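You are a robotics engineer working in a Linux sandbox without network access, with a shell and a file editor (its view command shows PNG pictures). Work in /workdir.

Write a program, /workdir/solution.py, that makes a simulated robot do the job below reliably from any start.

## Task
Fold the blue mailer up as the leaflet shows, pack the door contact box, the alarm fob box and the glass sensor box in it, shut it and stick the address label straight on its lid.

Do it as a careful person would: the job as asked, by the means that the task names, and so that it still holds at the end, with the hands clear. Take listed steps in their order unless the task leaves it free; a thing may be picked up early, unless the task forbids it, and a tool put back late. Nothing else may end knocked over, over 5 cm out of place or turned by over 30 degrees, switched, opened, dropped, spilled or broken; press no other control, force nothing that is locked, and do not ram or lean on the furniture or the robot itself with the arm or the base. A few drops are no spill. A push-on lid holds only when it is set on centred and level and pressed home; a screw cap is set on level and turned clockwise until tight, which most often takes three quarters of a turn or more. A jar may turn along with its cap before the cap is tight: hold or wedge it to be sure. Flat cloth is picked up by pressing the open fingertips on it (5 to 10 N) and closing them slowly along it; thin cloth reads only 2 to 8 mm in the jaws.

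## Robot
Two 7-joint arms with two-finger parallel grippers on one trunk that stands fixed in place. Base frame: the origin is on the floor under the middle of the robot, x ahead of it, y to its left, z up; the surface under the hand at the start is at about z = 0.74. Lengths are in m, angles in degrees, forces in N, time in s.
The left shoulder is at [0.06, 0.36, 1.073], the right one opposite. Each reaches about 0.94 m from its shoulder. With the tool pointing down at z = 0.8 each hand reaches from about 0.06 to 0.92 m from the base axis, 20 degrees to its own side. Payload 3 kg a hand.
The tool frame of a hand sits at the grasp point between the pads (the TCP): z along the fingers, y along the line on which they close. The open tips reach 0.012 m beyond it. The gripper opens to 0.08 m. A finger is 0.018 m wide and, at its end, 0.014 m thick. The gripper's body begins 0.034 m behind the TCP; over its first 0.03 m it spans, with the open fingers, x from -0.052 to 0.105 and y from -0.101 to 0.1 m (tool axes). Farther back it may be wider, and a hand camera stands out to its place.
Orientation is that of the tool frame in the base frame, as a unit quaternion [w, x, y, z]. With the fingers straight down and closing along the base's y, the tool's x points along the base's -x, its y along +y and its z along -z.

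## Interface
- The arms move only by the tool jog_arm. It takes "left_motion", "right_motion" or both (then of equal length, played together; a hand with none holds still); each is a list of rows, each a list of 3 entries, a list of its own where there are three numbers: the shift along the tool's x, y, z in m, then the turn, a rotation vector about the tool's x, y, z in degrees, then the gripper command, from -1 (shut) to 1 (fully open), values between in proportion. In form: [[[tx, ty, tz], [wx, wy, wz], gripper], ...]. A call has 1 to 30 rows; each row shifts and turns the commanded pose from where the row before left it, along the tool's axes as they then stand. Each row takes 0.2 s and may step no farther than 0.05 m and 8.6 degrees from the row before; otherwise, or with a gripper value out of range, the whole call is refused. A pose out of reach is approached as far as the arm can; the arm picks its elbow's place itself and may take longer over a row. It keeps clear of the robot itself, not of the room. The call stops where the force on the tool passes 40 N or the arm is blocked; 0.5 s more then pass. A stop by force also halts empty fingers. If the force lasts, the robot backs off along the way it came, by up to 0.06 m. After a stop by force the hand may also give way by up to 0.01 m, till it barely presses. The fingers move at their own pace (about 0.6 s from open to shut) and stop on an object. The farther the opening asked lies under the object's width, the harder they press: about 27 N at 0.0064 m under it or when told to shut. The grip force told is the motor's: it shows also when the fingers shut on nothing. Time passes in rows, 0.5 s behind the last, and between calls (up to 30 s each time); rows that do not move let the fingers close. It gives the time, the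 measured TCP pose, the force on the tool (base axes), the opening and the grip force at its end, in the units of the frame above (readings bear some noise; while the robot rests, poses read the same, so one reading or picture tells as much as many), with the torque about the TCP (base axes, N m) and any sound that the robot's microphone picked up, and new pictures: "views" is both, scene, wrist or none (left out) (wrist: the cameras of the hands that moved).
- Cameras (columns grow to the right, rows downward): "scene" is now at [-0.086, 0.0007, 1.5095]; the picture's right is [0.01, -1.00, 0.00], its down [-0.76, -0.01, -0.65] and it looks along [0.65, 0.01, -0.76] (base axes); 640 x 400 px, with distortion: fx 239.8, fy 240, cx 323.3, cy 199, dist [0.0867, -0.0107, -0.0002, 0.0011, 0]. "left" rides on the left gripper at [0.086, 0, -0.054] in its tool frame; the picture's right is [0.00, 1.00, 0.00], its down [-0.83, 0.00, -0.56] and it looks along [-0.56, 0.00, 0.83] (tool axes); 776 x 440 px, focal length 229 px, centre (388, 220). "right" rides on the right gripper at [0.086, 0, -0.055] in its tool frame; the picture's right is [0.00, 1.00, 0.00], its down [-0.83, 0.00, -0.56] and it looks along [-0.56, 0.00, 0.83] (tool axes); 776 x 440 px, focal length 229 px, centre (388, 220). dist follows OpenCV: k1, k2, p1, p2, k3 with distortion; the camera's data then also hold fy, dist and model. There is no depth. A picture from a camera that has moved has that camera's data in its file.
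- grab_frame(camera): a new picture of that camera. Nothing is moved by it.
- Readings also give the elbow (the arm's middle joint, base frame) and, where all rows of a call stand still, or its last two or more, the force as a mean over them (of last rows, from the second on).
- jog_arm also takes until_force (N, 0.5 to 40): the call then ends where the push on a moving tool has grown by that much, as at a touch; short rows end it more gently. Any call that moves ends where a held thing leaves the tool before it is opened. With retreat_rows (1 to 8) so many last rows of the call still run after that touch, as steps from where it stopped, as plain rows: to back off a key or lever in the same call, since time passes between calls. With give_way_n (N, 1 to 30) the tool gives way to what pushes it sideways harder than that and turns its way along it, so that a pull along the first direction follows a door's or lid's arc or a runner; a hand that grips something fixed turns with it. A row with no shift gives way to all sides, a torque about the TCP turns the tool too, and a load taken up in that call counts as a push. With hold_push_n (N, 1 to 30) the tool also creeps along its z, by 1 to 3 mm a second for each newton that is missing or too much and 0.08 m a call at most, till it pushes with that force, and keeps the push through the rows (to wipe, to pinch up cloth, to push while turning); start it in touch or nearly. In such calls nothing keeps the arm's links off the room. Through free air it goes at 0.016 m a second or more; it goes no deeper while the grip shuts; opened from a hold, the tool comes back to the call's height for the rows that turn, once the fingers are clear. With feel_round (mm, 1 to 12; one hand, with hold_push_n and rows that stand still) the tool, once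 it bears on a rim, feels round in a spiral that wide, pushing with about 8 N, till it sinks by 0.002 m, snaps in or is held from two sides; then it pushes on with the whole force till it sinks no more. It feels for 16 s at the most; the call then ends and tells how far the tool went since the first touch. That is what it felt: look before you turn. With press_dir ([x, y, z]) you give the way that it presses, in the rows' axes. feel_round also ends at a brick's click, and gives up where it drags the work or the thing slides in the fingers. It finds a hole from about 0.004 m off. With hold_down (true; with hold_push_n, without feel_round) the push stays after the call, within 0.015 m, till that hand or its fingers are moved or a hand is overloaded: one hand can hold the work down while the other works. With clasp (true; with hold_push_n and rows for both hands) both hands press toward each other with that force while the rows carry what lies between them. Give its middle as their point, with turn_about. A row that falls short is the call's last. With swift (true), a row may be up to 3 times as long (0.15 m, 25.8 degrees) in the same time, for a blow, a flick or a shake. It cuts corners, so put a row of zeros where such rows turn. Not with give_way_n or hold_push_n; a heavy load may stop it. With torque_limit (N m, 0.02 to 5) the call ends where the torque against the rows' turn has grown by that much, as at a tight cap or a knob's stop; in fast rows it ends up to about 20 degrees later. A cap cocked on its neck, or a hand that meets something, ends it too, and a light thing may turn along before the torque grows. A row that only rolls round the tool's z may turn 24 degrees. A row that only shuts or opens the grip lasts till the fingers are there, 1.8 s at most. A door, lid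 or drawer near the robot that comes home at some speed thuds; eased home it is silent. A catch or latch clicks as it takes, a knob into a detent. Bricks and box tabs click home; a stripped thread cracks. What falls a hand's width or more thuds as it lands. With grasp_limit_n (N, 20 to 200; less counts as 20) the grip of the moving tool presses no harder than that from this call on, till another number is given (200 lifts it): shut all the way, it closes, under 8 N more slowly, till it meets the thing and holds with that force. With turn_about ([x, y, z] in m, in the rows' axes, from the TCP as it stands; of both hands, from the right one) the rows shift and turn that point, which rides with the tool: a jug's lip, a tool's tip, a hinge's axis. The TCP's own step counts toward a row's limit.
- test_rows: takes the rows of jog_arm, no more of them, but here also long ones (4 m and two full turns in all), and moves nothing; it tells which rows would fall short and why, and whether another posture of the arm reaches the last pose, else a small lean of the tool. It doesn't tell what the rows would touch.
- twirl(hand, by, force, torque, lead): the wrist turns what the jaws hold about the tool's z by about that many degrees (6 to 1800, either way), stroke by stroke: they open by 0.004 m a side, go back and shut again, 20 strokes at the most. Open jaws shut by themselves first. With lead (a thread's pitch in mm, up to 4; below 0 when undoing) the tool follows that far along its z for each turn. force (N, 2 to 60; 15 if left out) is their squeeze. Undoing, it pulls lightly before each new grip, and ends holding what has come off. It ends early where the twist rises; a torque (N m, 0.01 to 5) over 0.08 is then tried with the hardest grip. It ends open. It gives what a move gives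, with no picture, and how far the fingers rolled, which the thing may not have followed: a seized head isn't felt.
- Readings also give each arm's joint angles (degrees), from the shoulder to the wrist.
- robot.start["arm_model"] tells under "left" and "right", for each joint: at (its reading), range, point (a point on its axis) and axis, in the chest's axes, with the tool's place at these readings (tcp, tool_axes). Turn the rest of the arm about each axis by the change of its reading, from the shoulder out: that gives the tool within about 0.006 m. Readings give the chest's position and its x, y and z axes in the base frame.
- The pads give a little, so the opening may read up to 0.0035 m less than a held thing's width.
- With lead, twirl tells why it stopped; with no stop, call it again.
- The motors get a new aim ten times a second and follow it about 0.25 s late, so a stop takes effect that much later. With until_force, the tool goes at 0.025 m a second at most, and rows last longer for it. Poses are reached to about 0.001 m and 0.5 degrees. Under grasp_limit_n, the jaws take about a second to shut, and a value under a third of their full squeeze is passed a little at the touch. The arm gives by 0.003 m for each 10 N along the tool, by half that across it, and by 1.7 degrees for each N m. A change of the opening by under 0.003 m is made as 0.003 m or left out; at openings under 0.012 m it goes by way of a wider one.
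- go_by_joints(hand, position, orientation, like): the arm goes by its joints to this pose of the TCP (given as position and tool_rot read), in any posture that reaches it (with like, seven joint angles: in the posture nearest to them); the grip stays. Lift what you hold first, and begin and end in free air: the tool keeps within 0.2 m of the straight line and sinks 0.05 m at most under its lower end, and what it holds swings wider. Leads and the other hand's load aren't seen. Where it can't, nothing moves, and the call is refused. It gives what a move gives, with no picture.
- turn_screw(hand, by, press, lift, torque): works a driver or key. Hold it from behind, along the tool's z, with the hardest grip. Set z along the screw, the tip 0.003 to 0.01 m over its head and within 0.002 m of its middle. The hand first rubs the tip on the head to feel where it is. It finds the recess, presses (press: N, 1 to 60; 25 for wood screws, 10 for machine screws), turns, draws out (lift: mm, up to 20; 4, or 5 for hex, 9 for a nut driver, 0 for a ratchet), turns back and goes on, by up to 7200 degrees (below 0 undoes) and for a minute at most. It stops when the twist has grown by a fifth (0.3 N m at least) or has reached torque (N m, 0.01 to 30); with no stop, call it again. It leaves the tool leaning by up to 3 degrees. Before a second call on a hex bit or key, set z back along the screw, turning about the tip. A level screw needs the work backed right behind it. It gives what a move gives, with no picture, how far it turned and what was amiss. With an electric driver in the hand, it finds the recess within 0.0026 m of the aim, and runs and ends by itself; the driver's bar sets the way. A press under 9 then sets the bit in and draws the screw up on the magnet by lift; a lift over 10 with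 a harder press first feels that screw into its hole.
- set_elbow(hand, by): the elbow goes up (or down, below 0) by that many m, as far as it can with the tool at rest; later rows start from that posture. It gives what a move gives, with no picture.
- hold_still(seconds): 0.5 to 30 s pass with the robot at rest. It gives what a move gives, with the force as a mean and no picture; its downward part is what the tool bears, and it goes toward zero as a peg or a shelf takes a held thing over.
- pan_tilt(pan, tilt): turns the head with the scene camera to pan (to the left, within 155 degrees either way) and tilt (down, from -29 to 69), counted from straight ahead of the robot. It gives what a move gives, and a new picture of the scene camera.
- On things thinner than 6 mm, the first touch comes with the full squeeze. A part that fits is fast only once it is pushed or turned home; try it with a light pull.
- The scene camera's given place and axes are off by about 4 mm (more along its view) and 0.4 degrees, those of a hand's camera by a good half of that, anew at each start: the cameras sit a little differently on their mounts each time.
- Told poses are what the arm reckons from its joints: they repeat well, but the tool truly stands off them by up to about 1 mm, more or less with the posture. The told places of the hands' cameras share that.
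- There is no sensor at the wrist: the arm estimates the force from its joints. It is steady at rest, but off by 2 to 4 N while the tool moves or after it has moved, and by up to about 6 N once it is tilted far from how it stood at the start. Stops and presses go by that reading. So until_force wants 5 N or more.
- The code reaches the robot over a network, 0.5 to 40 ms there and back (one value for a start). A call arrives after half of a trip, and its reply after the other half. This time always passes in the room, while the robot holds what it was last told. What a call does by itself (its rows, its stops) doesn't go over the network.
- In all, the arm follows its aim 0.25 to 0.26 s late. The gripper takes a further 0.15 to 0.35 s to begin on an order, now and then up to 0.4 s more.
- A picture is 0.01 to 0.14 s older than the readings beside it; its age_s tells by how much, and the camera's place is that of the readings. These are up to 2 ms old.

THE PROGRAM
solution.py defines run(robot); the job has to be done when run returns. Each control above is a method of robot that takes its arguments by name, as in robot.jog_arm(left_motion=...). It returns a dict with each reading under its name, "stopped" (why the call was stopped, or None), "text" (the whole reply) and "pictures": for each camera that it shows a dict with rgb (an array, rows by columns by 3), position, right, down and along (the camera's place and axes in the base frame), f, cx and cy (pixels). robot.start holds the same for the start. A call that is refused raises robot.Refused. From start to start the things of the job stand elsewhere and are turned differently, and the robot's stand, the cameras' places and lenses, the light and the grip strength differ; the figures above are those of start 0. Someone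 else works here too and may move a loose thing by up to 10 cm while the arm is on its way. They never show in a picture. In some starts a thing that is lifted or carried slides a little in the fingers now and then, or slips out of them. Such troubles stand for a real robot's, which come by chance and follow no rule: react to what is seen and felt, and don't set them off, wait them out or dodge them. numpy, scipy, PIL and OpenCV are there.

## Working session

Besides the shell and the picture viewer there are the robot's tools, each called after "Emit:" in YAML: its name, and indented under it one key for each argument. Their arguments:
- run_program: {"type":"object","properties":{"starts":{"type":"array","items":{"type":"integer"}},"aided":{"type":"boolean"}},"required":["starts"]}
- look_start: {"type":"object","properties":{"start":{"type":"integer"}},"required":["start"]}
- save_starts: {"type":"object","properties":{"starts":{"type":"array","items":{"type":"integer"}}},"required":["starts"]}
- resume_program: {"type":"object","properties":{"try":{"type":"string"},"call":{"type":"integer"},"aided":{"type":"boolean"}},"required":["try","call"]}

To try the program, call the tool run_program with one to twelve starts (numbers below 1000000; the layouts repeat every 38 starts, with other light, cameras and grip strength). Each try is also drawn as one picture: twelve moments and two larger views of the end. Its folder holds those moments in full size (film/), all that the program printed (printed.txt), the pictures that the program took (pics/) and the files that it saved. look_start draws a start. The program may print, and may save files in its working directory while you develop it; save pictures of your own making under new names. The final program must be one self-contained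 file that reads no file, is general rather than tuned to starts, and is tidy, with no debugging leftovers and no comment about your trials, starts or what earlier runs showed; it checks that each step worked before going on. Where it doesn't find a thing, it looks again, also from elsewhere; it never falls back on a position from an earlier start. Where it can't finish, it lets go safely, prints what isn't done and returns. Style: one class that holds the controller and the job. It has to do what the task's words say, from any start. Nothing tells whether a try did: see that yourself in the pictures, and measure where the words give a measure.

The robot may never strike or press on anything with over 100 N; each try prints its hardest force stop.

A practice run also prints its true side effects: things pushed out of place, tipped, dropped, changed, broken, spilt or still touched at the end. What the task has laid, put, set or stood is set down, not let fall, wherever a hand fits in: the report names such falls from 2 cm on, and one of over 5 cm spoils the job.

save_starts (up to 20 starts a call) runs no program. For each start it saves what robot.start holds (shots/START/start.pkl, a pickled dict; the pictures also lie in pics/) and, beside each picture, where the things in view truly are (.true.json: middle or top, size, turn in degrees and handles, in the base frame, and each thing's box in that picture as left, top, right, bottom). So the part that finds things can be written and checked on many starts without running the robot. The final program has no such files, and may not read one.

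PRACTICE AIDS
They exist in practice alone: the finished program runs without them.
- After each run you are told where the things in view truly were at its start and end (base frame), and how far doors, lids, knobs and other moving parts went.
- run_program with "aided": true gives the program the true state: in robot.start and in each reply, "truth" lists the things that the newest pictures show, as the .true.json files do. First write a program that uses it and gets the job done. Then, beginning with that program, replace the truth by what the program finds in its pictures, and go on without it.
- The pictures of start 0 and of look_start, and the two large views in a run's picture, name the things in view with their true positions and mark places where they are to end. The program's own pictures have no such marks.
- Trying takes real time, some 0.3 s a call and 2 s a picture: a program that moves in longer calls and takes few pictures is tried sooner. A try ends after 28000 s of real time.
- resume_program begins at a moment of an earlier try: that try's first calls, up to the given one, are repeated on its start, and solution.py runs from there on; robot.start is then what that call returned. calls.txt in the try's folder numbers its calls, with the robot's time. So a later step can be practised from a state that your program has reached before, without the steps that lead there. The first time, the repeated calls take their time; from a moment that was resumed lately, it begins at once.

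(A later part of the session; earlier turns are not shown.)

View /workdir/m0.png

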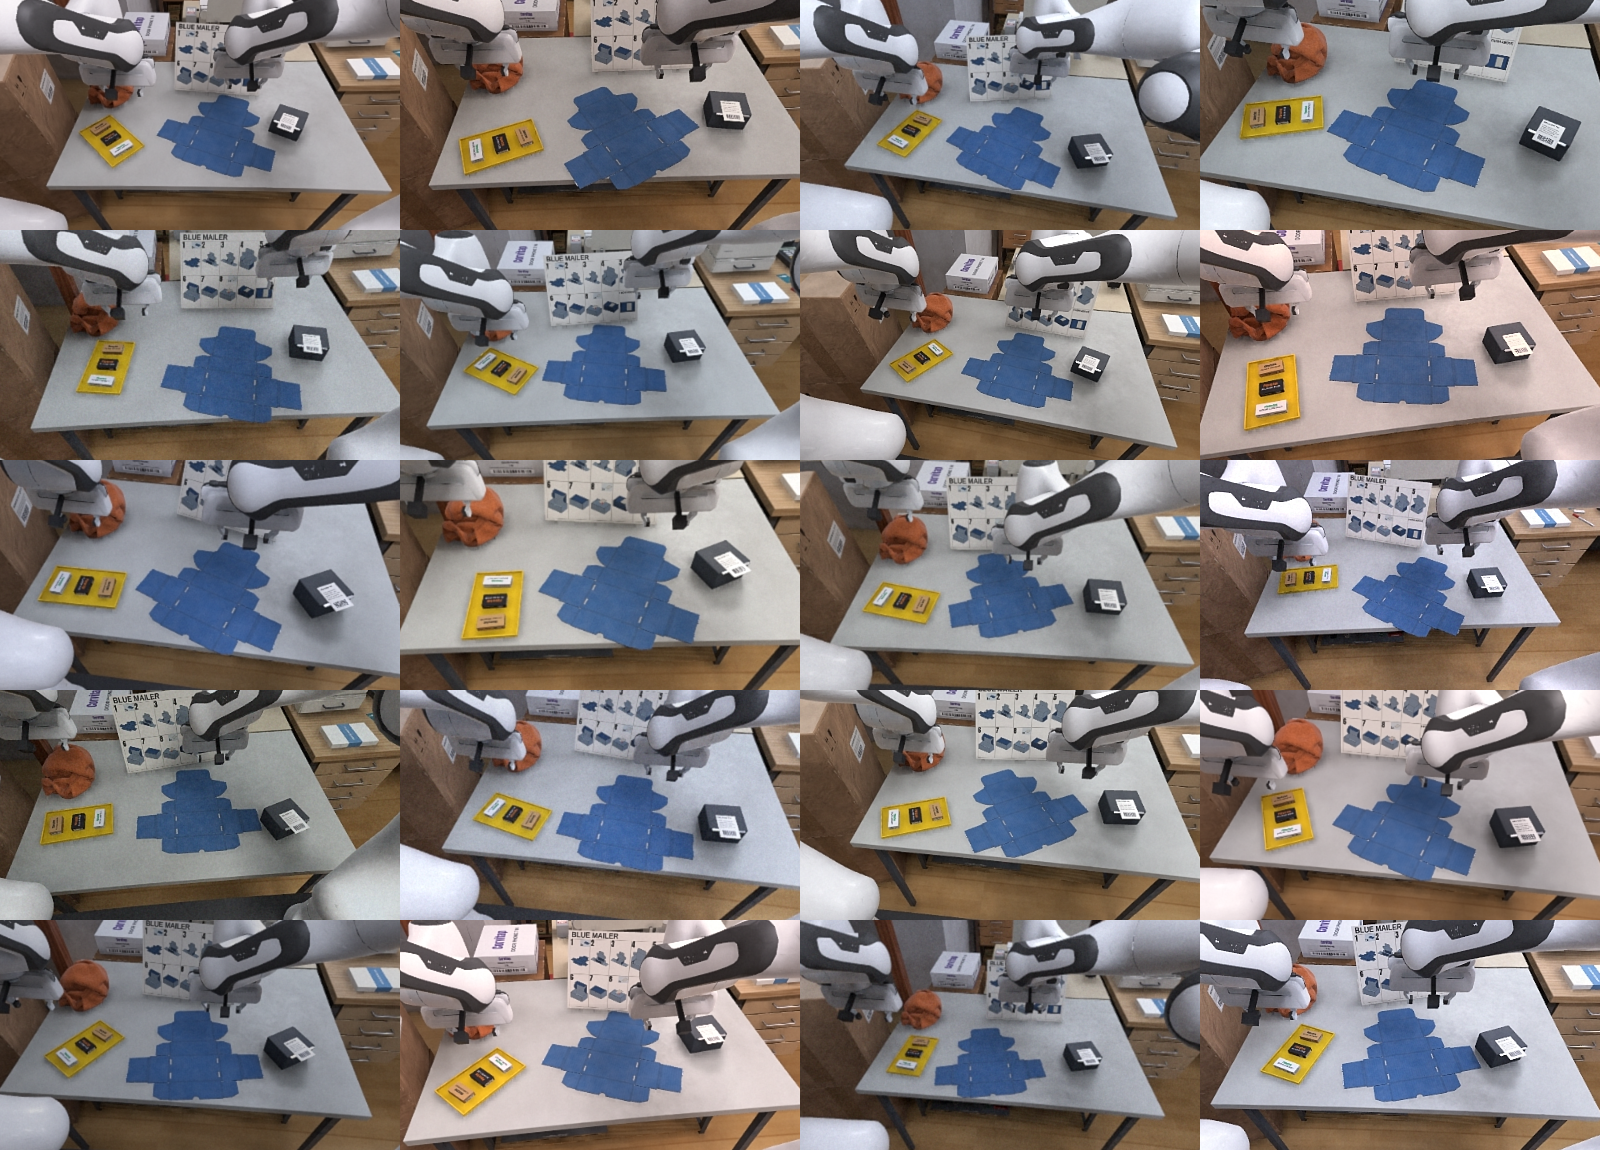

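```bash
cd /workdir; cat > geo.py <<'E'
import numpy as np, json, cv2
from PIL import Image
def load(p):
    c=json.load(open(p+'.json')); c['rgb']=np.array(Image.open(p+'.png').convert('RGB')); return c
def ray(c,uv):
    uv=np.atleast_2d(np.array(uv,float))
    K=np.array([[c['f'],0,c['cx']],[0,c.get('fy',c['f']),c['cy']],[0,0,1]])
    n=cv2.undistortPoints(uv.reshape(-1,1,2),K,np.array(c.get('dist',[0]*5),float)).reshape(-1,2)
    return n[:,:1]*np.array(c['right'])+n[:,1:]*np.array(c['down'])+np.array(c['along'])
def hit(c,uv,z):
    d=ray(c,uv); p=np.array(c['position']); return p+d*((z-p[2])/d[:,2:])
def proj(c,P):
    P=np.atleast_2d(P)-np.array(c['position'])
    R=np.array([c['right'],c['down'],c['along']]); q=P@R.T
    x=q[:,0]/q[:,2]; y=q[:,1]/q[:,2]
    k1,k2,p1,p2,k3=c.get('dist',[0]*5); r=x*x+y*y; s=1+k1*r+k2*r*r+k3*r**3
    xd=x*s+2*p1*x*y+p2*(r+2*x*x); yd=y*s+p1*(r+2*y*y)+2*p2*x*y
    return np.stack([c['f']*xd+c['cx'],c.get('fy',c['f'])*yd+c['cy']],1)
def tri(cs,uvs):
    A=np.zeros((3,3));b=np.zeros(3)
    for c,uv in zip(cs,uvs):
        d=ray(c,uv)[0];d/=np.linalg.norm(d);M=np.eye(3)-np.outer(d,d);A+=M;b+=M@np.array(c['position'])
    return np.linalg.solve(A,b)
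E
python3 -c "
from geo import *
r=load('shots/0/pics/000_right'); l=load('shots/0/pics/000_left'); s=load('shots/0/pics/000_scene')
print(hit(r,[[320,277],[500,290]],.74)); print(hit(s,[[306,150],[388,156],[178,246],[520,250],[447,123]],.74))
print(tri([r,l],[[326,346],[141,356]]))
"
```

```text
[[ 0.84252211 -0.30159071  0.74      ]
 [ 0.88700109  0.11287288  0.74      ]]
[[ 0.88699106  0.0972207   0.74      ]
 [ 0.84225586 -0.30729095  0.74      ]
 [ 0.34324373  0.5155342   0.74      ]
 [ 0.34283914 -0.66501367  0.74      ]
 [ 1.11794527 -0.66925191  0.74      ]]
[ 0.87135457 -0.26187765  0.87701992]
```

```bash
cd /workdir; cat > lib.py <<'E'
import numpy as np, cv2
from scipy.spatial.transform import Rotation as Rot
np.set_printoptions(precision=4,suppress=True,linewidth=150)
DOWN=np.diag([-1.,1.,-1.])
def rx(a): return Rot.from_euler('x',a,degrees=True).as_matrix()
def ry(a): return Rot.from_euler('y',a,degrees=True).as_matrix()
def rz(a): return Rot.from_euler('z',a,degrees=True).as_matrix()
def V(*a): return np.array(a,float)
def qm(q): return Rot.from_quat([q[1],q[2],q[3],q[0]]).as_matrix()
def mq(R):
    q=Rot.from_matrix(R).as_quat(); return [float(q[3]),float(q[0]),float(q[1]),float(q[2])]
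HANDS=('left','right')
class Base:
    def __init__(s,robot):
        s.robot=robot; s.last=dict(robot.start); s.pics=dict(robot.start.get('pictures') or {})
        s.w={h:s.last[h+'_width'] for h in HANDS}
        s.n=0
    def pose(s,h): return V(*s.last[h+'_position']),qm(s.last[h+'_tool_rot'])
    def force(s,h): return V(*s.last[h+'_contact_force'])
    def take(s,r):
        s.last.update(r); s.n+=1
        s.pics.update(r.get('pictures') or {})
        return r
    def move(s,left=None,right=None,step=0.045,turn=8.,**kw):
        """waypoints (p,R,width); None keeps the value before"""
        ways={h:(w if isinstance(w,list) else [w]) for h,w in (('left',left),('right',right)) if w is not None}
        cur={h:(*s.pose(h),s.w[h]) for h in ways}
        pts={h:[] for h in ways}
        for i in range(max(len(w) for w in ways.values())):
            nxt={}; n=1
            for h,w in ways.items():
                t=w[min(i,len(w)-1)]; t=tuple(t)+(None,)*(3-len(t))
                nxt[h]=tuple(c if x is None else x for c,x in zip(cur[h],t))
                n=max(n,int(np.ceil(np.linalg.norm(nxt[h][0]-cur[h][0])/step-1e-6)),int(np.ceil(np.degrees(Rot.from_matrix(cur[h][1].T@nxt[h][1]).magnitude())/turn-1e-6)))
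            for h in ways:
                p0,R0,w0=cur[h];p1,R1,w1=nxt[h]; rv=Rot.from_matrix(R0.T@R1).as_rotvec()
                for k in range(1,n+1):
                    pts[h].append((p0+(p1-p0)*k/n,R0@Rot.from_rotvec(rv*k/n).as_matrix(),w0+(w1-w0)*k/n))
            cur=nxt
        N=len(next(iter(pts.values()))); views=kw.pop('views',None)
        ref={h:s.pose(h) for h in ways}
        for a in range(0,N,30):
            args=dict(kw)
            for h in ways:
                p,R=ref[h]; rows=[]
                for p1,R1,w1 in pts[h][a:a+30]:
                    rows.append([(R.T@(p1-p)).tolist(),Rot.from_matrix(R.T@R1).as_rotvec(degrees=True).tolist(),float(np.clip(w1/0.04-1,-1,1))])
                    p,R=p1,R1; s.w[h]=w1
                ref[h]=(p,R); args[h+'_motion']=rows
            if views and a+30>=N: args['views']=views
            r=s.take(s.robot.jog_arm(**args))
            if r['stopped']: break
        return r
    def grab(s,c):
        r=s.robot.grab_frame(camera=c); s.pics.update(r['pictures']); return r['pictures'][c]
E
cat > solution.py <<'E'
import sys; sys.path.insert(0,'/workdir')
from lib import *
def run(robot):
    b=Base(robot)
    # leaflet close-ups
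    R=rz(-6)@ry(-45)@DOWN
    for y,z,x in ((-0.10,0.99,0.74),(0.02,0.95,0.80),(-0.10,0.95,0.79),(-0.22,0.95,0.78),(-0.22,0.83,0.76),(-0.10,0.83,0.77),(0.02,0.83,0.78)):
        Rr=rz(-6)@ry(-35)@DOWN
        cam=V(x-0.02,y,z+0.02)
        p=cam-Rr@V(0.086,0,-0.055)
        p=V(min(p[0],0.77),p[1],p[2])
        r=b.move(right=(p,Rr,0.08),left=(V(.48,.35,1.05),DOWN,.08),views='wrist')
        print(p,r['right_position'],r['stopped'])
    print(r['text'])
E
```

```text
(no output)
```

Emit:
run_program:
  starts: [0]
  aided: true

```text
start 0: the program ran to its end; ended at 13 s after 7 calls; force stops 0; side effects: none; picture: runs/004_start0/film.png
truly, at the start (base frame, m): blue mailer middle [0.537, -0.074, 0.741], turned -111.0 degrees; door contact box middle [0.494, 0.296, 0.753], turned -47.0 degrees; blue mailer inside top [0.54, -0.076, 0.743], turned -111.0 degrees; alarm fob box middle [0.549, 0.352, 0.752], turned -44.0 degrees; glass sensor box middle [0.603, 0.407, 0.753], turned -41.0 degrees; address label middle [0.587, -0.365, 0.815], turned -119.0 degrees; blue mailer right outer wall middle [0.489, -0.194, 0.741], turned to -0.0 degrees (shut 90.0, open 0.0); blue mailer right back ear middle [0.581, -0.217, 0.741], turned to 0.0 degrees (shut 90.0, open 0.0); blue mailer back wall middle [0.625, -0.109, 0.741], turned to -0.0 degrees (shut 90.0, open 0.0); blue mailer right wall top middle [0.475, -0.23, 0.741], turned to 0.0 degrees (shut 90.0, open 0.0); blue mailer right front ear middle [0.407, -0.149, 0.741], turned to -0.0 degrees (shut 90.0, open 0.0); blue mailer right inner wall middle [0.461, -0.266, 0.741], turned to 0.0 degrees (shut 90.0, open 0.0); blue mailer front wall middle [0.449, -0.04, 0.741], turned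 to 0.0 degrees (shut 90.0, open 0.0); yellow pick tray middle [0.549, 0.352, 0.746], turned -44.0 degrees; blue mailer right lid wing middle [0.671, -0.244, 0.741], turned to 0.0 degrees (shut 90.0, open 0.0); blue mailer left front ear middle [0.492, 0.068, 0.741], turned to -0.0 degrees (shut 90.0, open 0.0)
truly, at the end (base frame, m): blue mailer middle [0.537, -0.074, 0.741], turned -111.0 degrees; door contact box middle [0.494, 0.296, 0.753], turned -47.0 degrees; blue mailer inside top [0.54, -0.076, 0.743], turned -111.0 degrees; alarm fob box middle [0.549, 0.352, 0.752], turned -44.0 degrees; glass sensor box middle [0.603, 0.407, 0.753], turned -41.0 degrees; address label middle [0.587, -0.365, 0.815], turned -119.0 degrees; blue mailer left lid wing middle [0.751, -0.042, 0.741], turned to 0.0 degrees (shut 90.0, open 0.0); blue mailer left back ear middle [0.666, 0.0, 0.741], turned to 0.0 degrees (shut 90.0, open 0.0); blue mailer lid middle [0.711, -0.143, 0.741], turned to -0.0 degrees (shut 90.0, open 0.0); mailer leaflet middle [0.954, -0.107, 0.873], turned -96.0 degrees; blue mailer tuck flap middle [0.794, -0.175, 0.741], turned to -0.0 degrees (shut 90.0, open 0.0); blue mailer back wall middle [0.625, -0.109, 0.741], turned to -0.0 degrees (shut 90.0, open 0.0); blue mailer left wall top middle [0.598, 0.082, 0.741], turned to 0.0 degrees (shut 90.0, open 0.0); blue mailer left outer wall middle [0.584, 0.046, 0.741], turned to -0.0 degrees (shut 90.0, open 0.0); blue mailer left inner wall middle [0.612, 0.118, 0.741], turned to 0.0 degrees (shut 90.0, open 0.0); blue mailer right lid wing middle [0.671, -0.244, 0.741], turned to 0.0 degrees (shut 90.0, open 0.0)
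truly, parts that move: blue mailer right outer wall turns from 90 (shut) to 0 (open) degrees: -0 at the start, -0 to -0 on the way, -0 at the end; blue mailer right back ear turns from 90 (shut) to 0 (open) degrees: 0 at the start, 0 to 0 on the way, 0 at the end; blue mailer back wall turns from 90 (shut) to 0 (open) degrees: -0 at the start, -0 to -0 on the way, -0 at the end; blue mailer right wall top turns from 90 (shut) to 0 (open) degrees: 0 at the start, 0 to 0 on the way, 0 at the end; blue mailer right front ear turns from 90 (shut) to 0 (open) degrees: -0 at the start, -0 to -0 on the way, -0 at the end; blue mailer right inner wall turns from 90 (shut) to 0 (open) degrees: 0 at the start, 0 to 0 on the way, 0 at the end; blue mailer front wall turns from 90 (shut) to 0 (open) degrees: 0 at the start, 0 to 0 on the way, 0 at the end; blue mailer right lid wing turns from 90 (shut) to 0 (open) degrees: 0 at the start, 0 to 0 on the way, 0 at the end
[ 0.77   -0.1107  1.0143] [0.7697, -0.1114, 1.014] None
[0.77   0.0093 0.9743] [0.7699, 0.009, 0.9747] None
[ 0.77   -0.1107  0.9743] [0.7701, -0.1098, 0.9745] None
[ 0.77   -0.2307  0.9743] [0.7702, -0.2295, 0.9736] None
[ 0.77   -0.2307  0.8543] [0.7707, -0.2313, 0.8558] None
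[ 0.77   -0.1107  0.8543] [0.7697, -0.1116, 0.852] None
[0.77   0.0093 0.8543] [0.7711, 0.008, 0.8548] None
clock: 12.5
left_position: [0.48, 0.3498, 1.0506]
left_tool_rot: [0.001, -0.002, 1.0, -0.003]
left_contact_force: [0.6, 0.9, -0.3]
left_ft_torque: [-0.08, -0.02, 0.09]
left_width: 0.08
left_grip_force: 0.0
left_joint angles: [2.1, -20.8, -0.8, 143.8, 0.0, 56.9, 1.7]
left_elbow: [0.025, 0.362, 1.398]
right_position: [0.7711, 0.008, 0.8548]
right_tool_rot: [0.3, 0.051, 0.952, -0.017]
right_contact_force: [-1.6, 0.6, 1.3]
right_ft_torque: [-0.1, 0.25, -0.24]
right_width: 0.08
right_grip_force: 0.2
right_joint angles: [39.5, 52.1, -14.9, 82.7, -28.4, 20.6, 63.7]
right_elbow: [0.3041, -0.1858, 1.2041]
left joints allow a turn about the tool's z of: [260.0, -160.0]
right joints allow a turn about the tool's z of: [100.0, -290.0]
chest position: [0.0, -0.0, 1.0729]
chest axes: [[1.0, 0.0, 0.0], [0.0, 1.0, 0.0], [0.0, 0.0, 1.0]]
head pan, tilt: [0.5, 49.8]
```

```bash
cd /workdir; ls runs/004_start0 runs/004_start0/*/; cat runs/004_start0/calls.txt | cut -c1-200; python3 -c "
from PIL import Image
import glob
fs=sorted(glob.glob('runs/004_start0/pics/*right.png'))
import numpy as np
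ims=[np.array(Image.open(f).convert('RGB'))[::-1,::-1] for f in fs][-6:]
Image.fromarray(np.vstack([np.hstack(ims[i*2:i*2+2]) for i in range(3)])).save('m0.png')
"
```

```text
runs/004_start0:
calls.txt
film
film.png
pics
printed.txt
solution.py

runs/004_start0/film/:
00_0s.png
01_0s.png
02_6s.png
03_6s.png
04_6s.png
05_6s.png
06_13s.png
07_13s.png
08_13s.png
09_13s.png
10_13s.png
11_13s.png

runs/004_start0/pics/:
000_left.json
000_left.png
000_right.json
000_right.png
000_scene.json
000_scene.png
001_left.json
001_left.png
001_right.json
001_right.png
002_left.json
002_left.png
002_right.json
002_right.png
003_left.json
003_left.png
003_right.json
003_right.png
005_left.json
005_left.png
005_right.json
005_right.png
006_left.json
006_left.png
006_right.json
006_right.png
007_left.json
007_left.png
007_right.json
007_right.png
008_left.json
008_left.png
008_right.json
008_right.png
1 2.5 s jog_arm
2 4.5 s jog_arm
3 6.4 s jog_arm
4 7.5 s jog_arm
5 8.7 s jog_arm
6 10.6 s jog_arm
7 12.5 s jog_arm
```

View /workdir/m0.png

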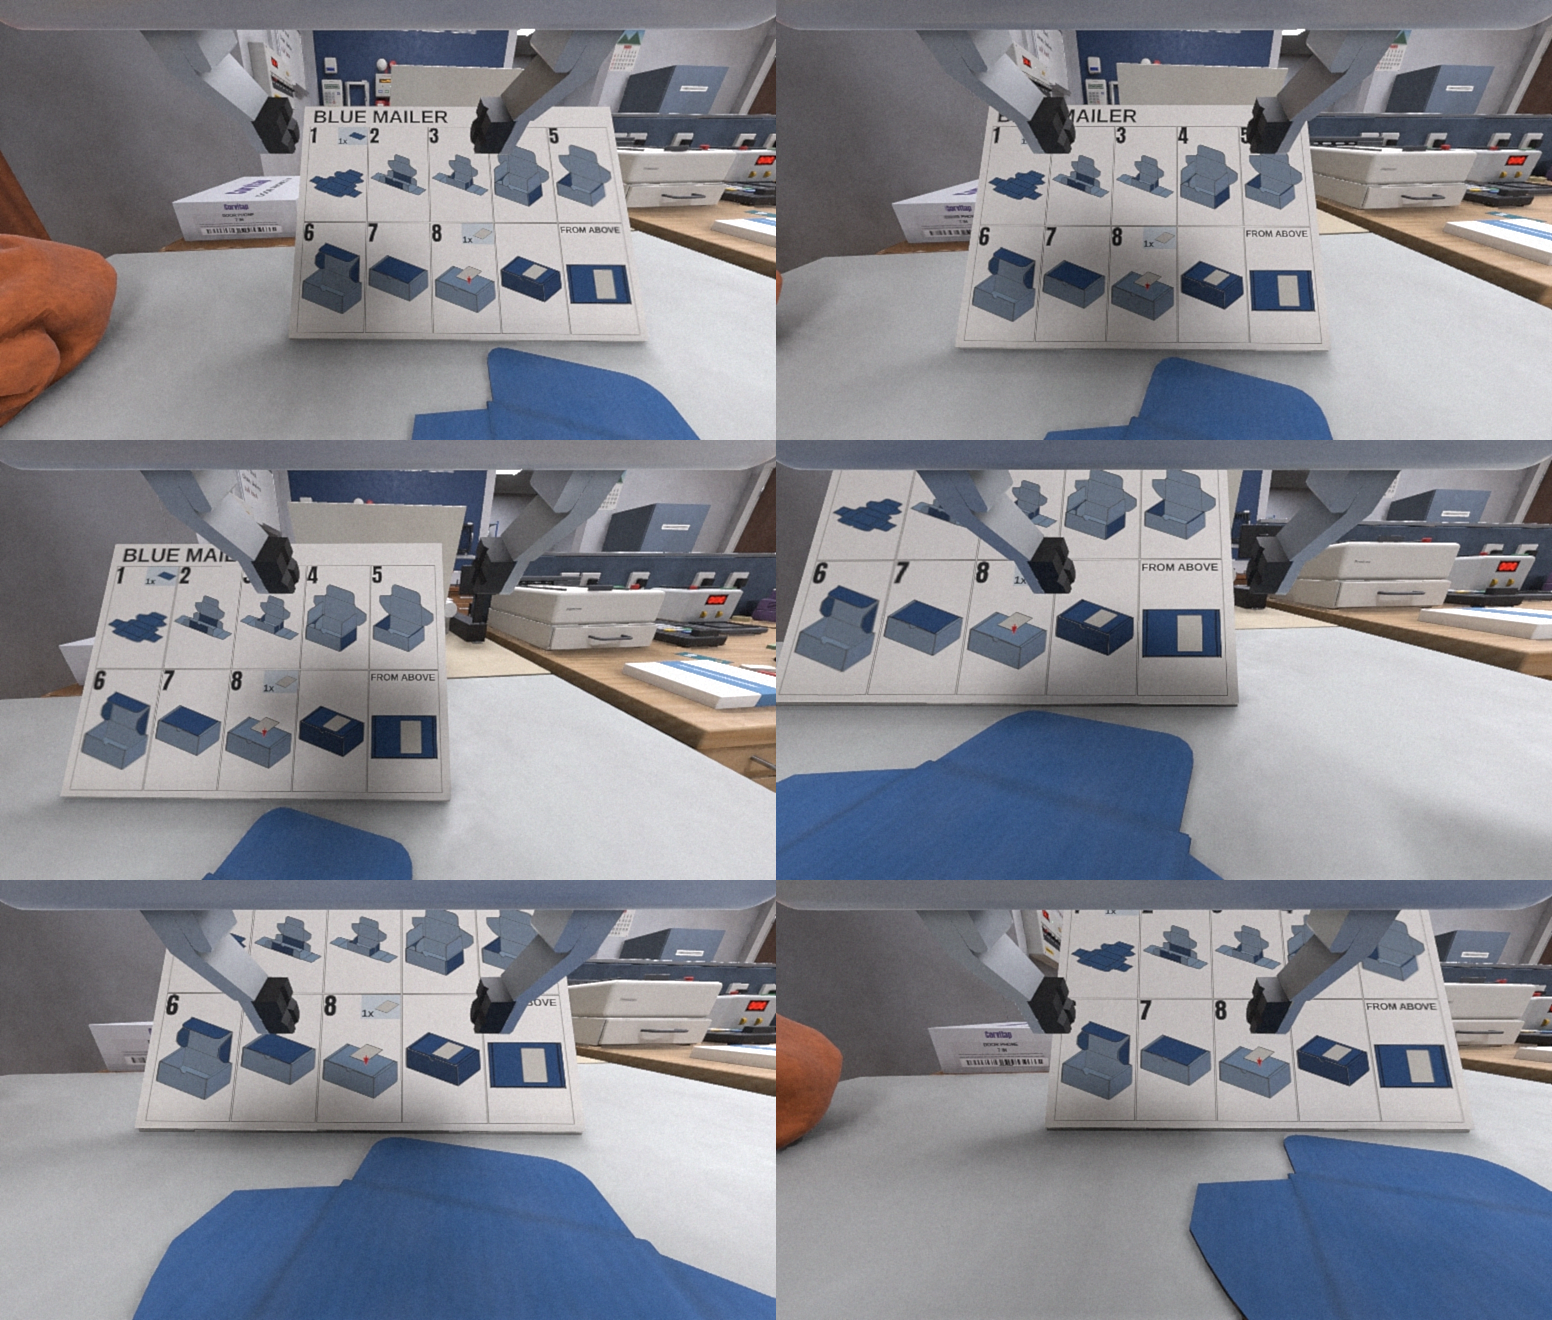

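View /workdir/runs/004_start0/film.png

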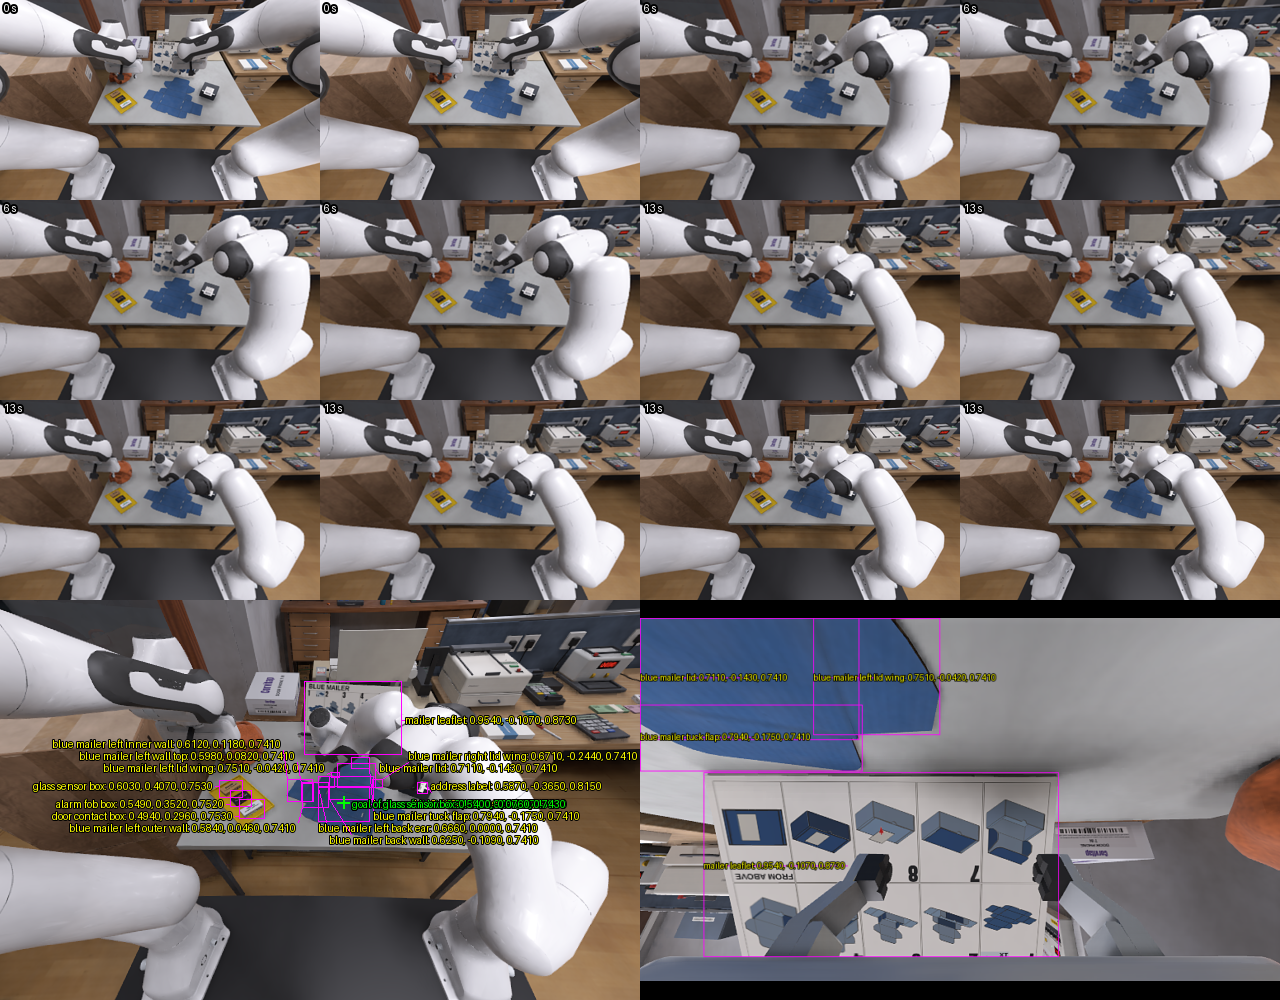

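```bash
cd /workdir; python3 -c "
from PIL import Image
import numpy as np
def g(n): return Image.open(f'runs/004_start0/pics/{n}_right.png').convert('RGB').rotate(180)
a=g('007').crop((150,25,580,250)).resize((430*4,225*4),Image.LANCZOS)
b=g('003').crop((170,100,560,230)).resize((390*4,130*4),Image.LANCZOS)
o=Image.new('RGB',(1720,1420)); o.paste(b,(0,0)); o.paste(a,(0,520)); o.save('m0.png')
"
```

```text
(no output)
```

View /workdir/m0.png

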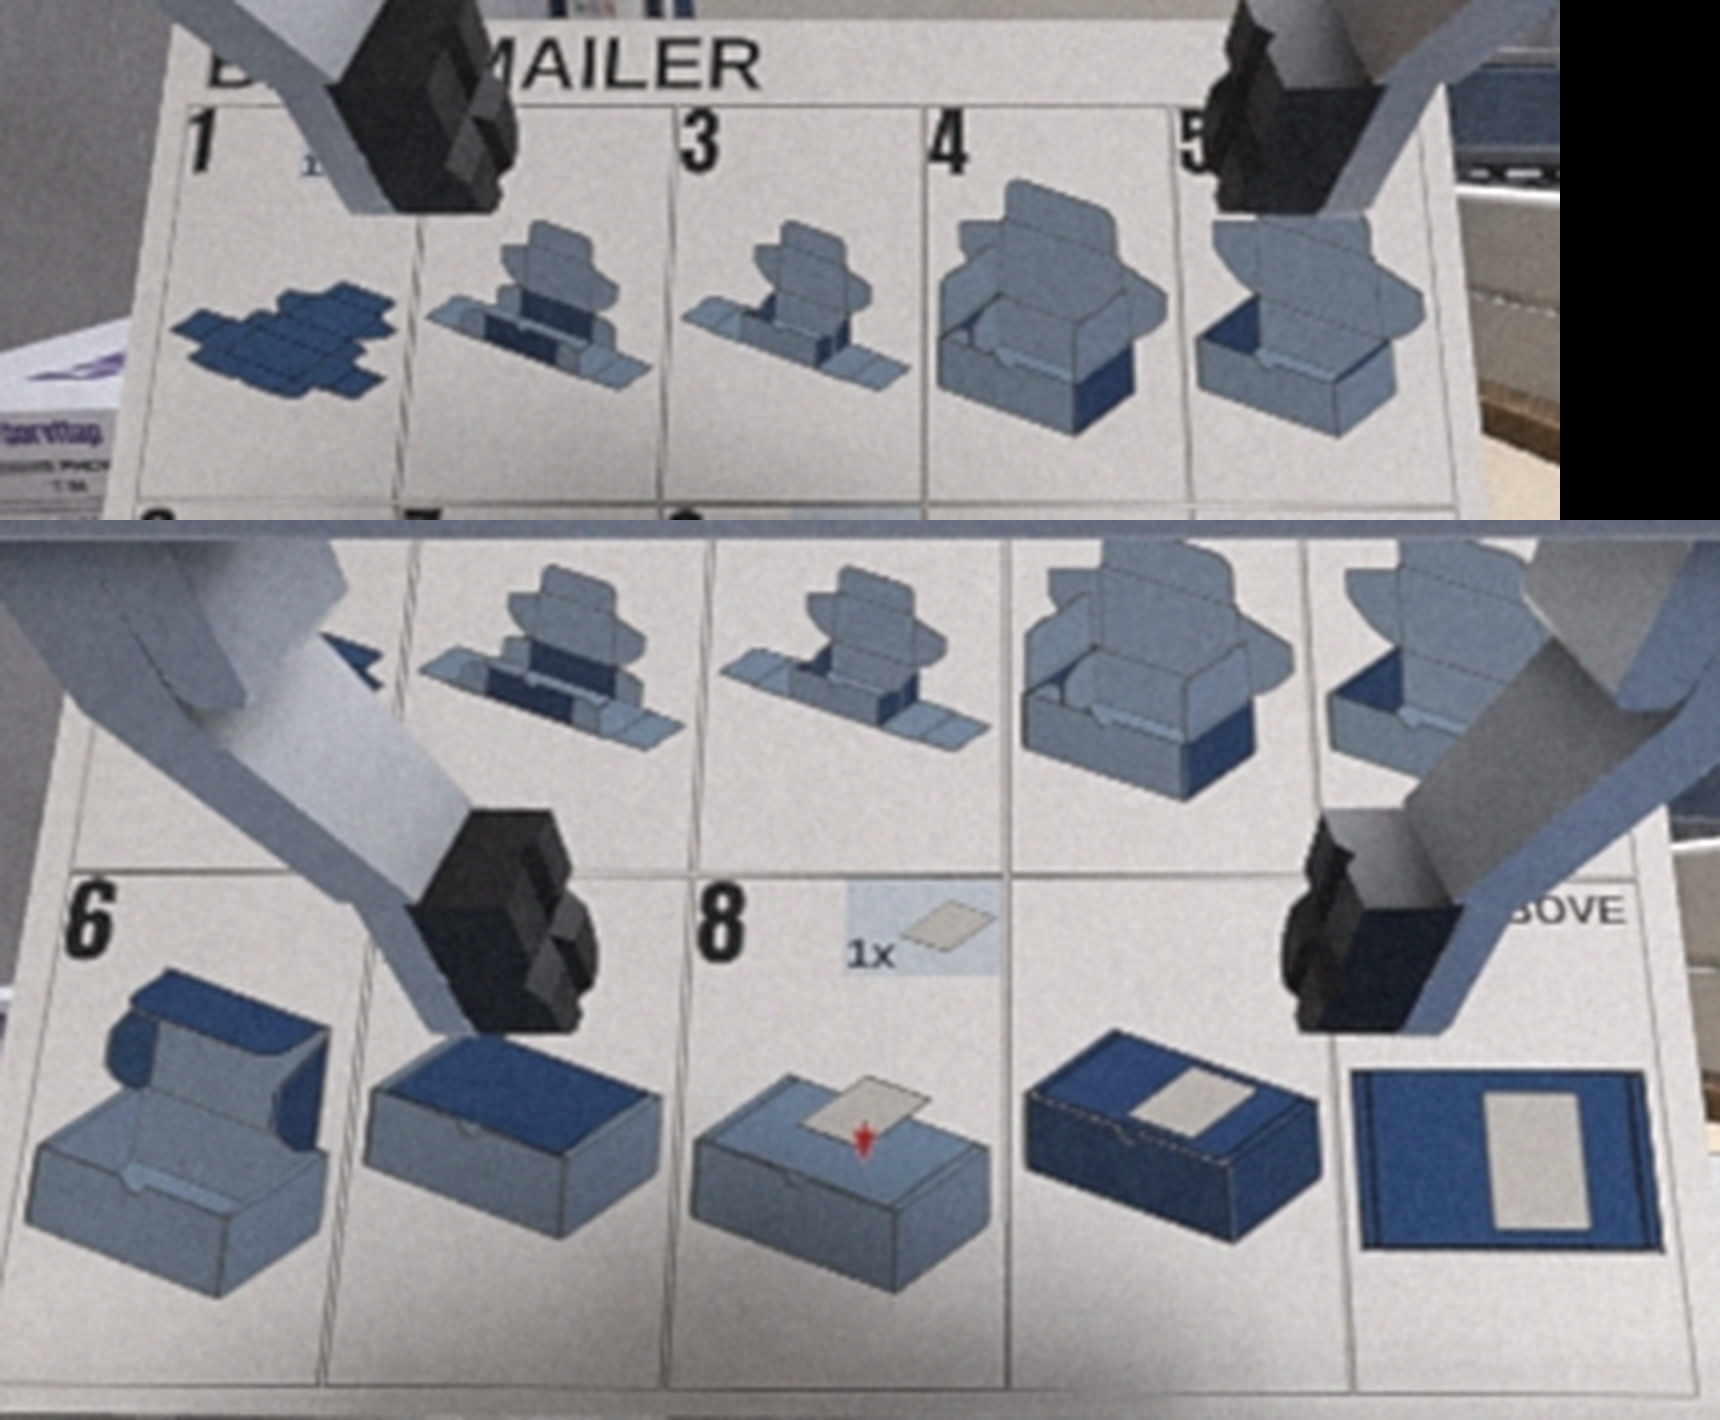

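```bash
cd /workdir; cat > solution.py <<'E'
import sys; sys.path.insert(0,'/workdir')
from lib import *
import json
def camat(cam,R): return cam-R@V(0.086,0,-0.055)
def run(robot):
    b=Base(robot)
    T={}
    def rec(r):
        for t in r['truth']: T[t['name']]=t
    print(type(robot.start['truth']))
    R=ry(25)@DOWN
    b.move(left=(V(.48,.40,1.05),DOWN,.08))
    for cam in ((.48,-.07,1.02),(.62,-.07,1.0),(.47,-.17,.90),(.47,.03,.90),(.66,-.07,.90),(.42,-.41,.95)):
        r=b.move(right=(camat(V(*cam),R),R,.08),views='wrist'); rec(r)
    R=DOWN
    r=b.move(right=(V(.38,-.41,.87),R,.08),views='wrist'); rec(r)
    R=rz(70)@ry(-20)@DOWN
    r=b.move(right=[(V(.38,-.41,.95),DOWN,.08),(V(.37,-.52,.90),R,.08),(V(.37,-.52,.82),R,.08)],views='wrist'); rec(r)
    r=b.move(right=[(V(.37,-.52,.98),R,.08)])
    # look at the left gripper
    R=rz(90)@ry(-56)@DOWN
    r=b.move(right=(V(.5,-.12,1.02),R,.08),left=(V(.5,.02,.95),DOWN,.08),views='wrist')
    r=b.move(right=(V(.5,-.12,1.02),R,.08),left=(V(.5,.02,.95),DOWN,.0),views='wrist')
    r=b.move(right=(V(.5,-.12,1.02),R,.08),left=(V(.5,.02,.95),rz(90)@DOWN,.0),views='wrist')
    r=b.move(right=(V(.5,-.12,1.02),R,.08),left=(V(.5,.02,.95),rz(90)@DOWN,.08),views='wrist')
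    for t in T.values(): print(t)
E
```

```text
(no output)
```

Emit:
run_program:
  starts: [12]
  aided: true

```text
start 12: the program ran to its end; ended at 29 s after 14 calls; force stops 0; side effects: none; picture: runs/005_start12/film.png
truly, at the start (base frame, m): blue mailer middle [0.468, -0.073, 0.741], turned -90.0 degrees; door contact box middle [0.514, 0.309, 0.753], turned 4.0 degrees; blue mailer inside top [0.472, -0.073, 0.743], turned -90.0 degrees; alarm fob box middle [0.505, 0.387, 0.752], turned 7.0 degrees; glass sensor box middle [0.496, 0.464, 0.753], turned 10.0 degrees; address label middle [0.395, -0.405, 0.815], turned -70.0 degrees; blue mailer back wall middle [0.563, -0.074, 0.741], turned to -0.0 degrees (shut 90.0, open 0.0); blue mailer right back ear middle [0.561, -0.19, 0.741], turned to 0.0 degrees (shut 90.0, open 0.0); blue mailer right outer wall middle [0.468, -0.202, 0.741], turned to -0.0 degrees (shut 90.0, open 0.0); blue mailer lid middle [0.656, -0.074, 0.741], turned to -0.0 degrees (shut 90.0, open 0.0); blue mailer right lid wing middle [0.655, -0.182, 0.741], turned to 0.0 degrees (shut 90.0, open 0.0); blue mailer right wall top middle [0.468, -0.241, 0.741], turned to 0.0 degrees (shut 90.0, open 0.0); yellow pick tray middle [0.505, 0.387, 0.746], turned 7.0 degrees; blue mailer left back ear middle [0.562, 0.043, 0.741], turned to 0.0 degrees (shut 90.0, open 0.0); blue mailer right inner wall middle [0.467, -0.28, 0.741], turned to 0.0 degrees (shut 90.0, open 0.0); blue mailer front wall middle [0.374, -0.073, 0.741], turned to 0.0 degrees (shut 90.0, open 0.0)
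truly, at the end (base frame, m): blue mailer middle [0.468, -0.073, 0.741], turned -90.0 degrees; door contact box middle [0.514, 0.309, 0.753], turned 4.0 degrees; blue mailer inside top [0.472, -0.073, 0.743], turned -90.0 degrees; alarm fob box middle [0.505, 0.387, 0.752], turned 7.0 degrees; glass sensor box middle [0.496, 0.464, 0.753], turned 10.0 degrees; address label middle [0.395, -0.405, 0.815], turned -70.0 degrees; blue mailer left outer wall middle [0.468, 0.056, 0.741], turned to -0.0 degrees (shut 90.0, open 0.0); blue mailer left back ear middle [0.562, 0.043, 0.741], turned to 0.0 degrees (shut 90.0, open 0.0); blue mailer left wall top middle [0.469, 0.094, 0.741], turned to 0.0 degrees (shut 90.0, open 0.0); blue mailer back wall middle [0.563, -0.074, 0.741], turned to -0.0 degrees (shut 90.0, open 0.0); blue mailer left inner wall middle [0.469, 0.133, 0.741], turned to 0.0 degrees (shut 90.0, open 0.0); blue mailer left front ear middle [0.375, 0.043, 0.741], turned to -0.0 degrees (shut 90.0, open 0.0); blue mailer front wall middle [0.374, -0.073, 0.741], turned to 0.0 degrees (shut 90.0, open 0.0); blue mailer left lid wing middle [0.656, 0.035, 0.741], turned to 0.0 degrees (shut 90.0, open 0.0); blue mailer lid middle [0.656, -0.074, 0.741], turned to -0.0 degrees (shut 90.0, open 0.0); blue mailer right outer wall middle [0.468, -0.202, 0.741], turned to -0.0 degrees (shut 90.0, open 0.0)
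truly, parts that move: blue mailer back wall turns from 90 (shut) to 0 (open) degrees: -0 at the start, -0 to -0 on the way, -0 at the end; blue mailer right back ear turns from 90 (shut) to 0 (open) degrees: 0 at the start, 0 to 0 on the way, 0 at the end; blue mailer right outer wall turns from 90 (shut) to 0 (open) degrees: -0 at the start, -0 to -0 on the way, -0 at the end; blue mailer lid turns from 90 (shut) to 0 (open) degrees: -0 at the start, -0 to -0 on the way, -0 at the end; blue mailer right lid wing turns from 90 (shut) to 0 (open) degrees: 0 at the start, 0 to 0 on the way, 0 at the end; blue mailer right wall top turns from 90 (shut) to 0 (open) degrees: 0 at the start, 0 to 0 on the way, 0 at the end; blue mailer left back ear turns from 90 (shut) to 0 (open) degrees: 0 at the start, 0 to 0 on the way, 0 at the end; blue mailer right inner wall turns from 90 (shut) to 0 (open) degrees: 0 at the start, 0 to 0 on the way, 0 at the end
shut_open': [90.0, 0.0]}
{'name': 'blue mailer right lid wing', 'centre': [0.655, -0.182, 0.741], 'handles': [[0.666, -0.21, 0.741]], 'moves': 'turns', 'axis': [-1.0, 0.0, 0.0], 'pivot': [0.654, -0.156, 0.741], 'now': 0.0, 'shut_open': [90.0, 0.0]}
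{'name': 'blue mailer left wall top', 'centre': [0.469, 0.094, 0.741], 'moves': 'turns', 'axis': [1.0, 0.0, 0.0], 'pivot': [0.469, 0.091, 0.741], 'now': 0.0, 'shut_open': [90.0, 0.0]}
{'name': 'blue mailer tuck flap', 'centre': [0.745, -0.074, 0.741], 'handles': [[0.769, -0.074, 0.741]], 'moves': 'turns', 'axis': [0.0, -1.0, 0.0], 'pivot': [0.713, -0.074, 0.741], 'now': -0.0, 'shut_open': [90.0, 0.0]}
{'name': 'mailer leaflet', 'centre': [0.9, 0.029, 0.873], 'size': [0.42, 0.193, 0.265], 'yaw': -82.0, 'tilt': 0, 'foot_top_z': [0.74, 1.005]}
{'name': 'blue mailer right wall top', 'centre': [0.468, -0.241, 0.741], 'moves': 'turns', 'axis': [-1.0, 0.0, 0.0], 'pivot': [0.468, -0.238, 0.741], 'now': 0.0, 'shut_open': [90.0, 0.0]}
{'name': 'blue mailer right inner wall', 'centre': [0.467, -0.28, 0.741], 'handles': [[0.467, -0.307, 0.741]], 'moves': 'turns', 'axis': [-1.0, 0.0, 0.0], 'pivot': [0.468, -0.245, 0.741], 'now': 0.0, 'shut_open': [90.0, 0.0]}
{'name': 'blue mailer right front ear', 'centre': [0.375, -0.19, 0.741], 'handles': [[0.378, -0.21, 0.741]], 'moves': 'turns', 'axis': [-1.0, 0.0, 0.0], 'pivot': [0.373, -0.163, 0.741], 'now': -0.0, 'shut_open': [90.0, 0.0]}
{'name': 'blue mailer left inner wall', 'centre': [0.469, 0.133, 0.741], 'handles': [[0.469, 0.16, 0.741]], 'moves': 'turns', 'axis': [1.0, 0.0, 0.0], 'pivot': [0.469, 0.098, 0.741], 'now': 0.0, 'shut_open': [90.0, 0.0]}
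{'name': 'blue mailer left front ear', 'centre': [0.375, 0.043, 0.741], 'handles': [[0.379, 0.064, 0.741]], 'moves': 'turns', 'axis': [1.0, 0.0, 0.0], 'pivot': [0.373, 0.017, 0.741], 'now': -0.0, 'shut_open': [90.0, 0.0]}
{'name': 'label feeder', 'centre': [0.43, -0.391, 0.777], 'size': [0.12, 0.118, 0.075], 'yaw': -70.0, 'tilt': 0, 'foot_top_z': [0.74, 0.815]}
{'name': 'yellow pick tray', 'centre': [0.505, 0.387, 0.746], 'size': [0.15, 0.25, 0.012], 'yaw': 7.0, 'tilt': 0, 'foot_top_z': [0.74, 0.752]}
{'name': 'orange t-shirt', 'centre': [0.761, 0.469, 0.785], 'corners': [[0.666, 0.549, 0.744], [0.643, 0.423, 0.75], [0.847, 0.382, 0.807], [0.864, 0.564, 0.755]], 'top_z': 0.881, 'own_corners': [[0.805, 0.568, 0.742], [0.785, 0.535, 0.741], [0.721, 0.565, 0.77], [0.736, 0.566, 0.744]], 'lies_open': 0.12, 'neck': [0.739, 0.41, 0.818]}
```

```bash
cd /workdir; ls runs/*/pics | tail -50
```

```text
006_right.json
006_right.png
007_left.json
007_left.png
007_right.json
007_right.png
008_left.json
008_left.png
008_right.json
008_right.png

runs/005_start12/pics:
000_left.json
000_left.png
000_right.json
000_right.png
000_scene.json
000_scene.png
002_right.json
002_right.png
003_right.json
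003_right.png
004_right.json
004_right.png
006_right.json
006_right.png
007_right.json
007_right.png
008_right.json
008_right.png
010_right.json
010_right.png
011_right.json
011_right.png
014_left.json
014_left.png
014_right.json
014_right.png
016_left.json
016_left.png
016_right.json
016_right.png
017_left.json
017_left.png
017_right.json
017_right.png
018_left.json
018_left.png
018_right.json
018_right.png
```

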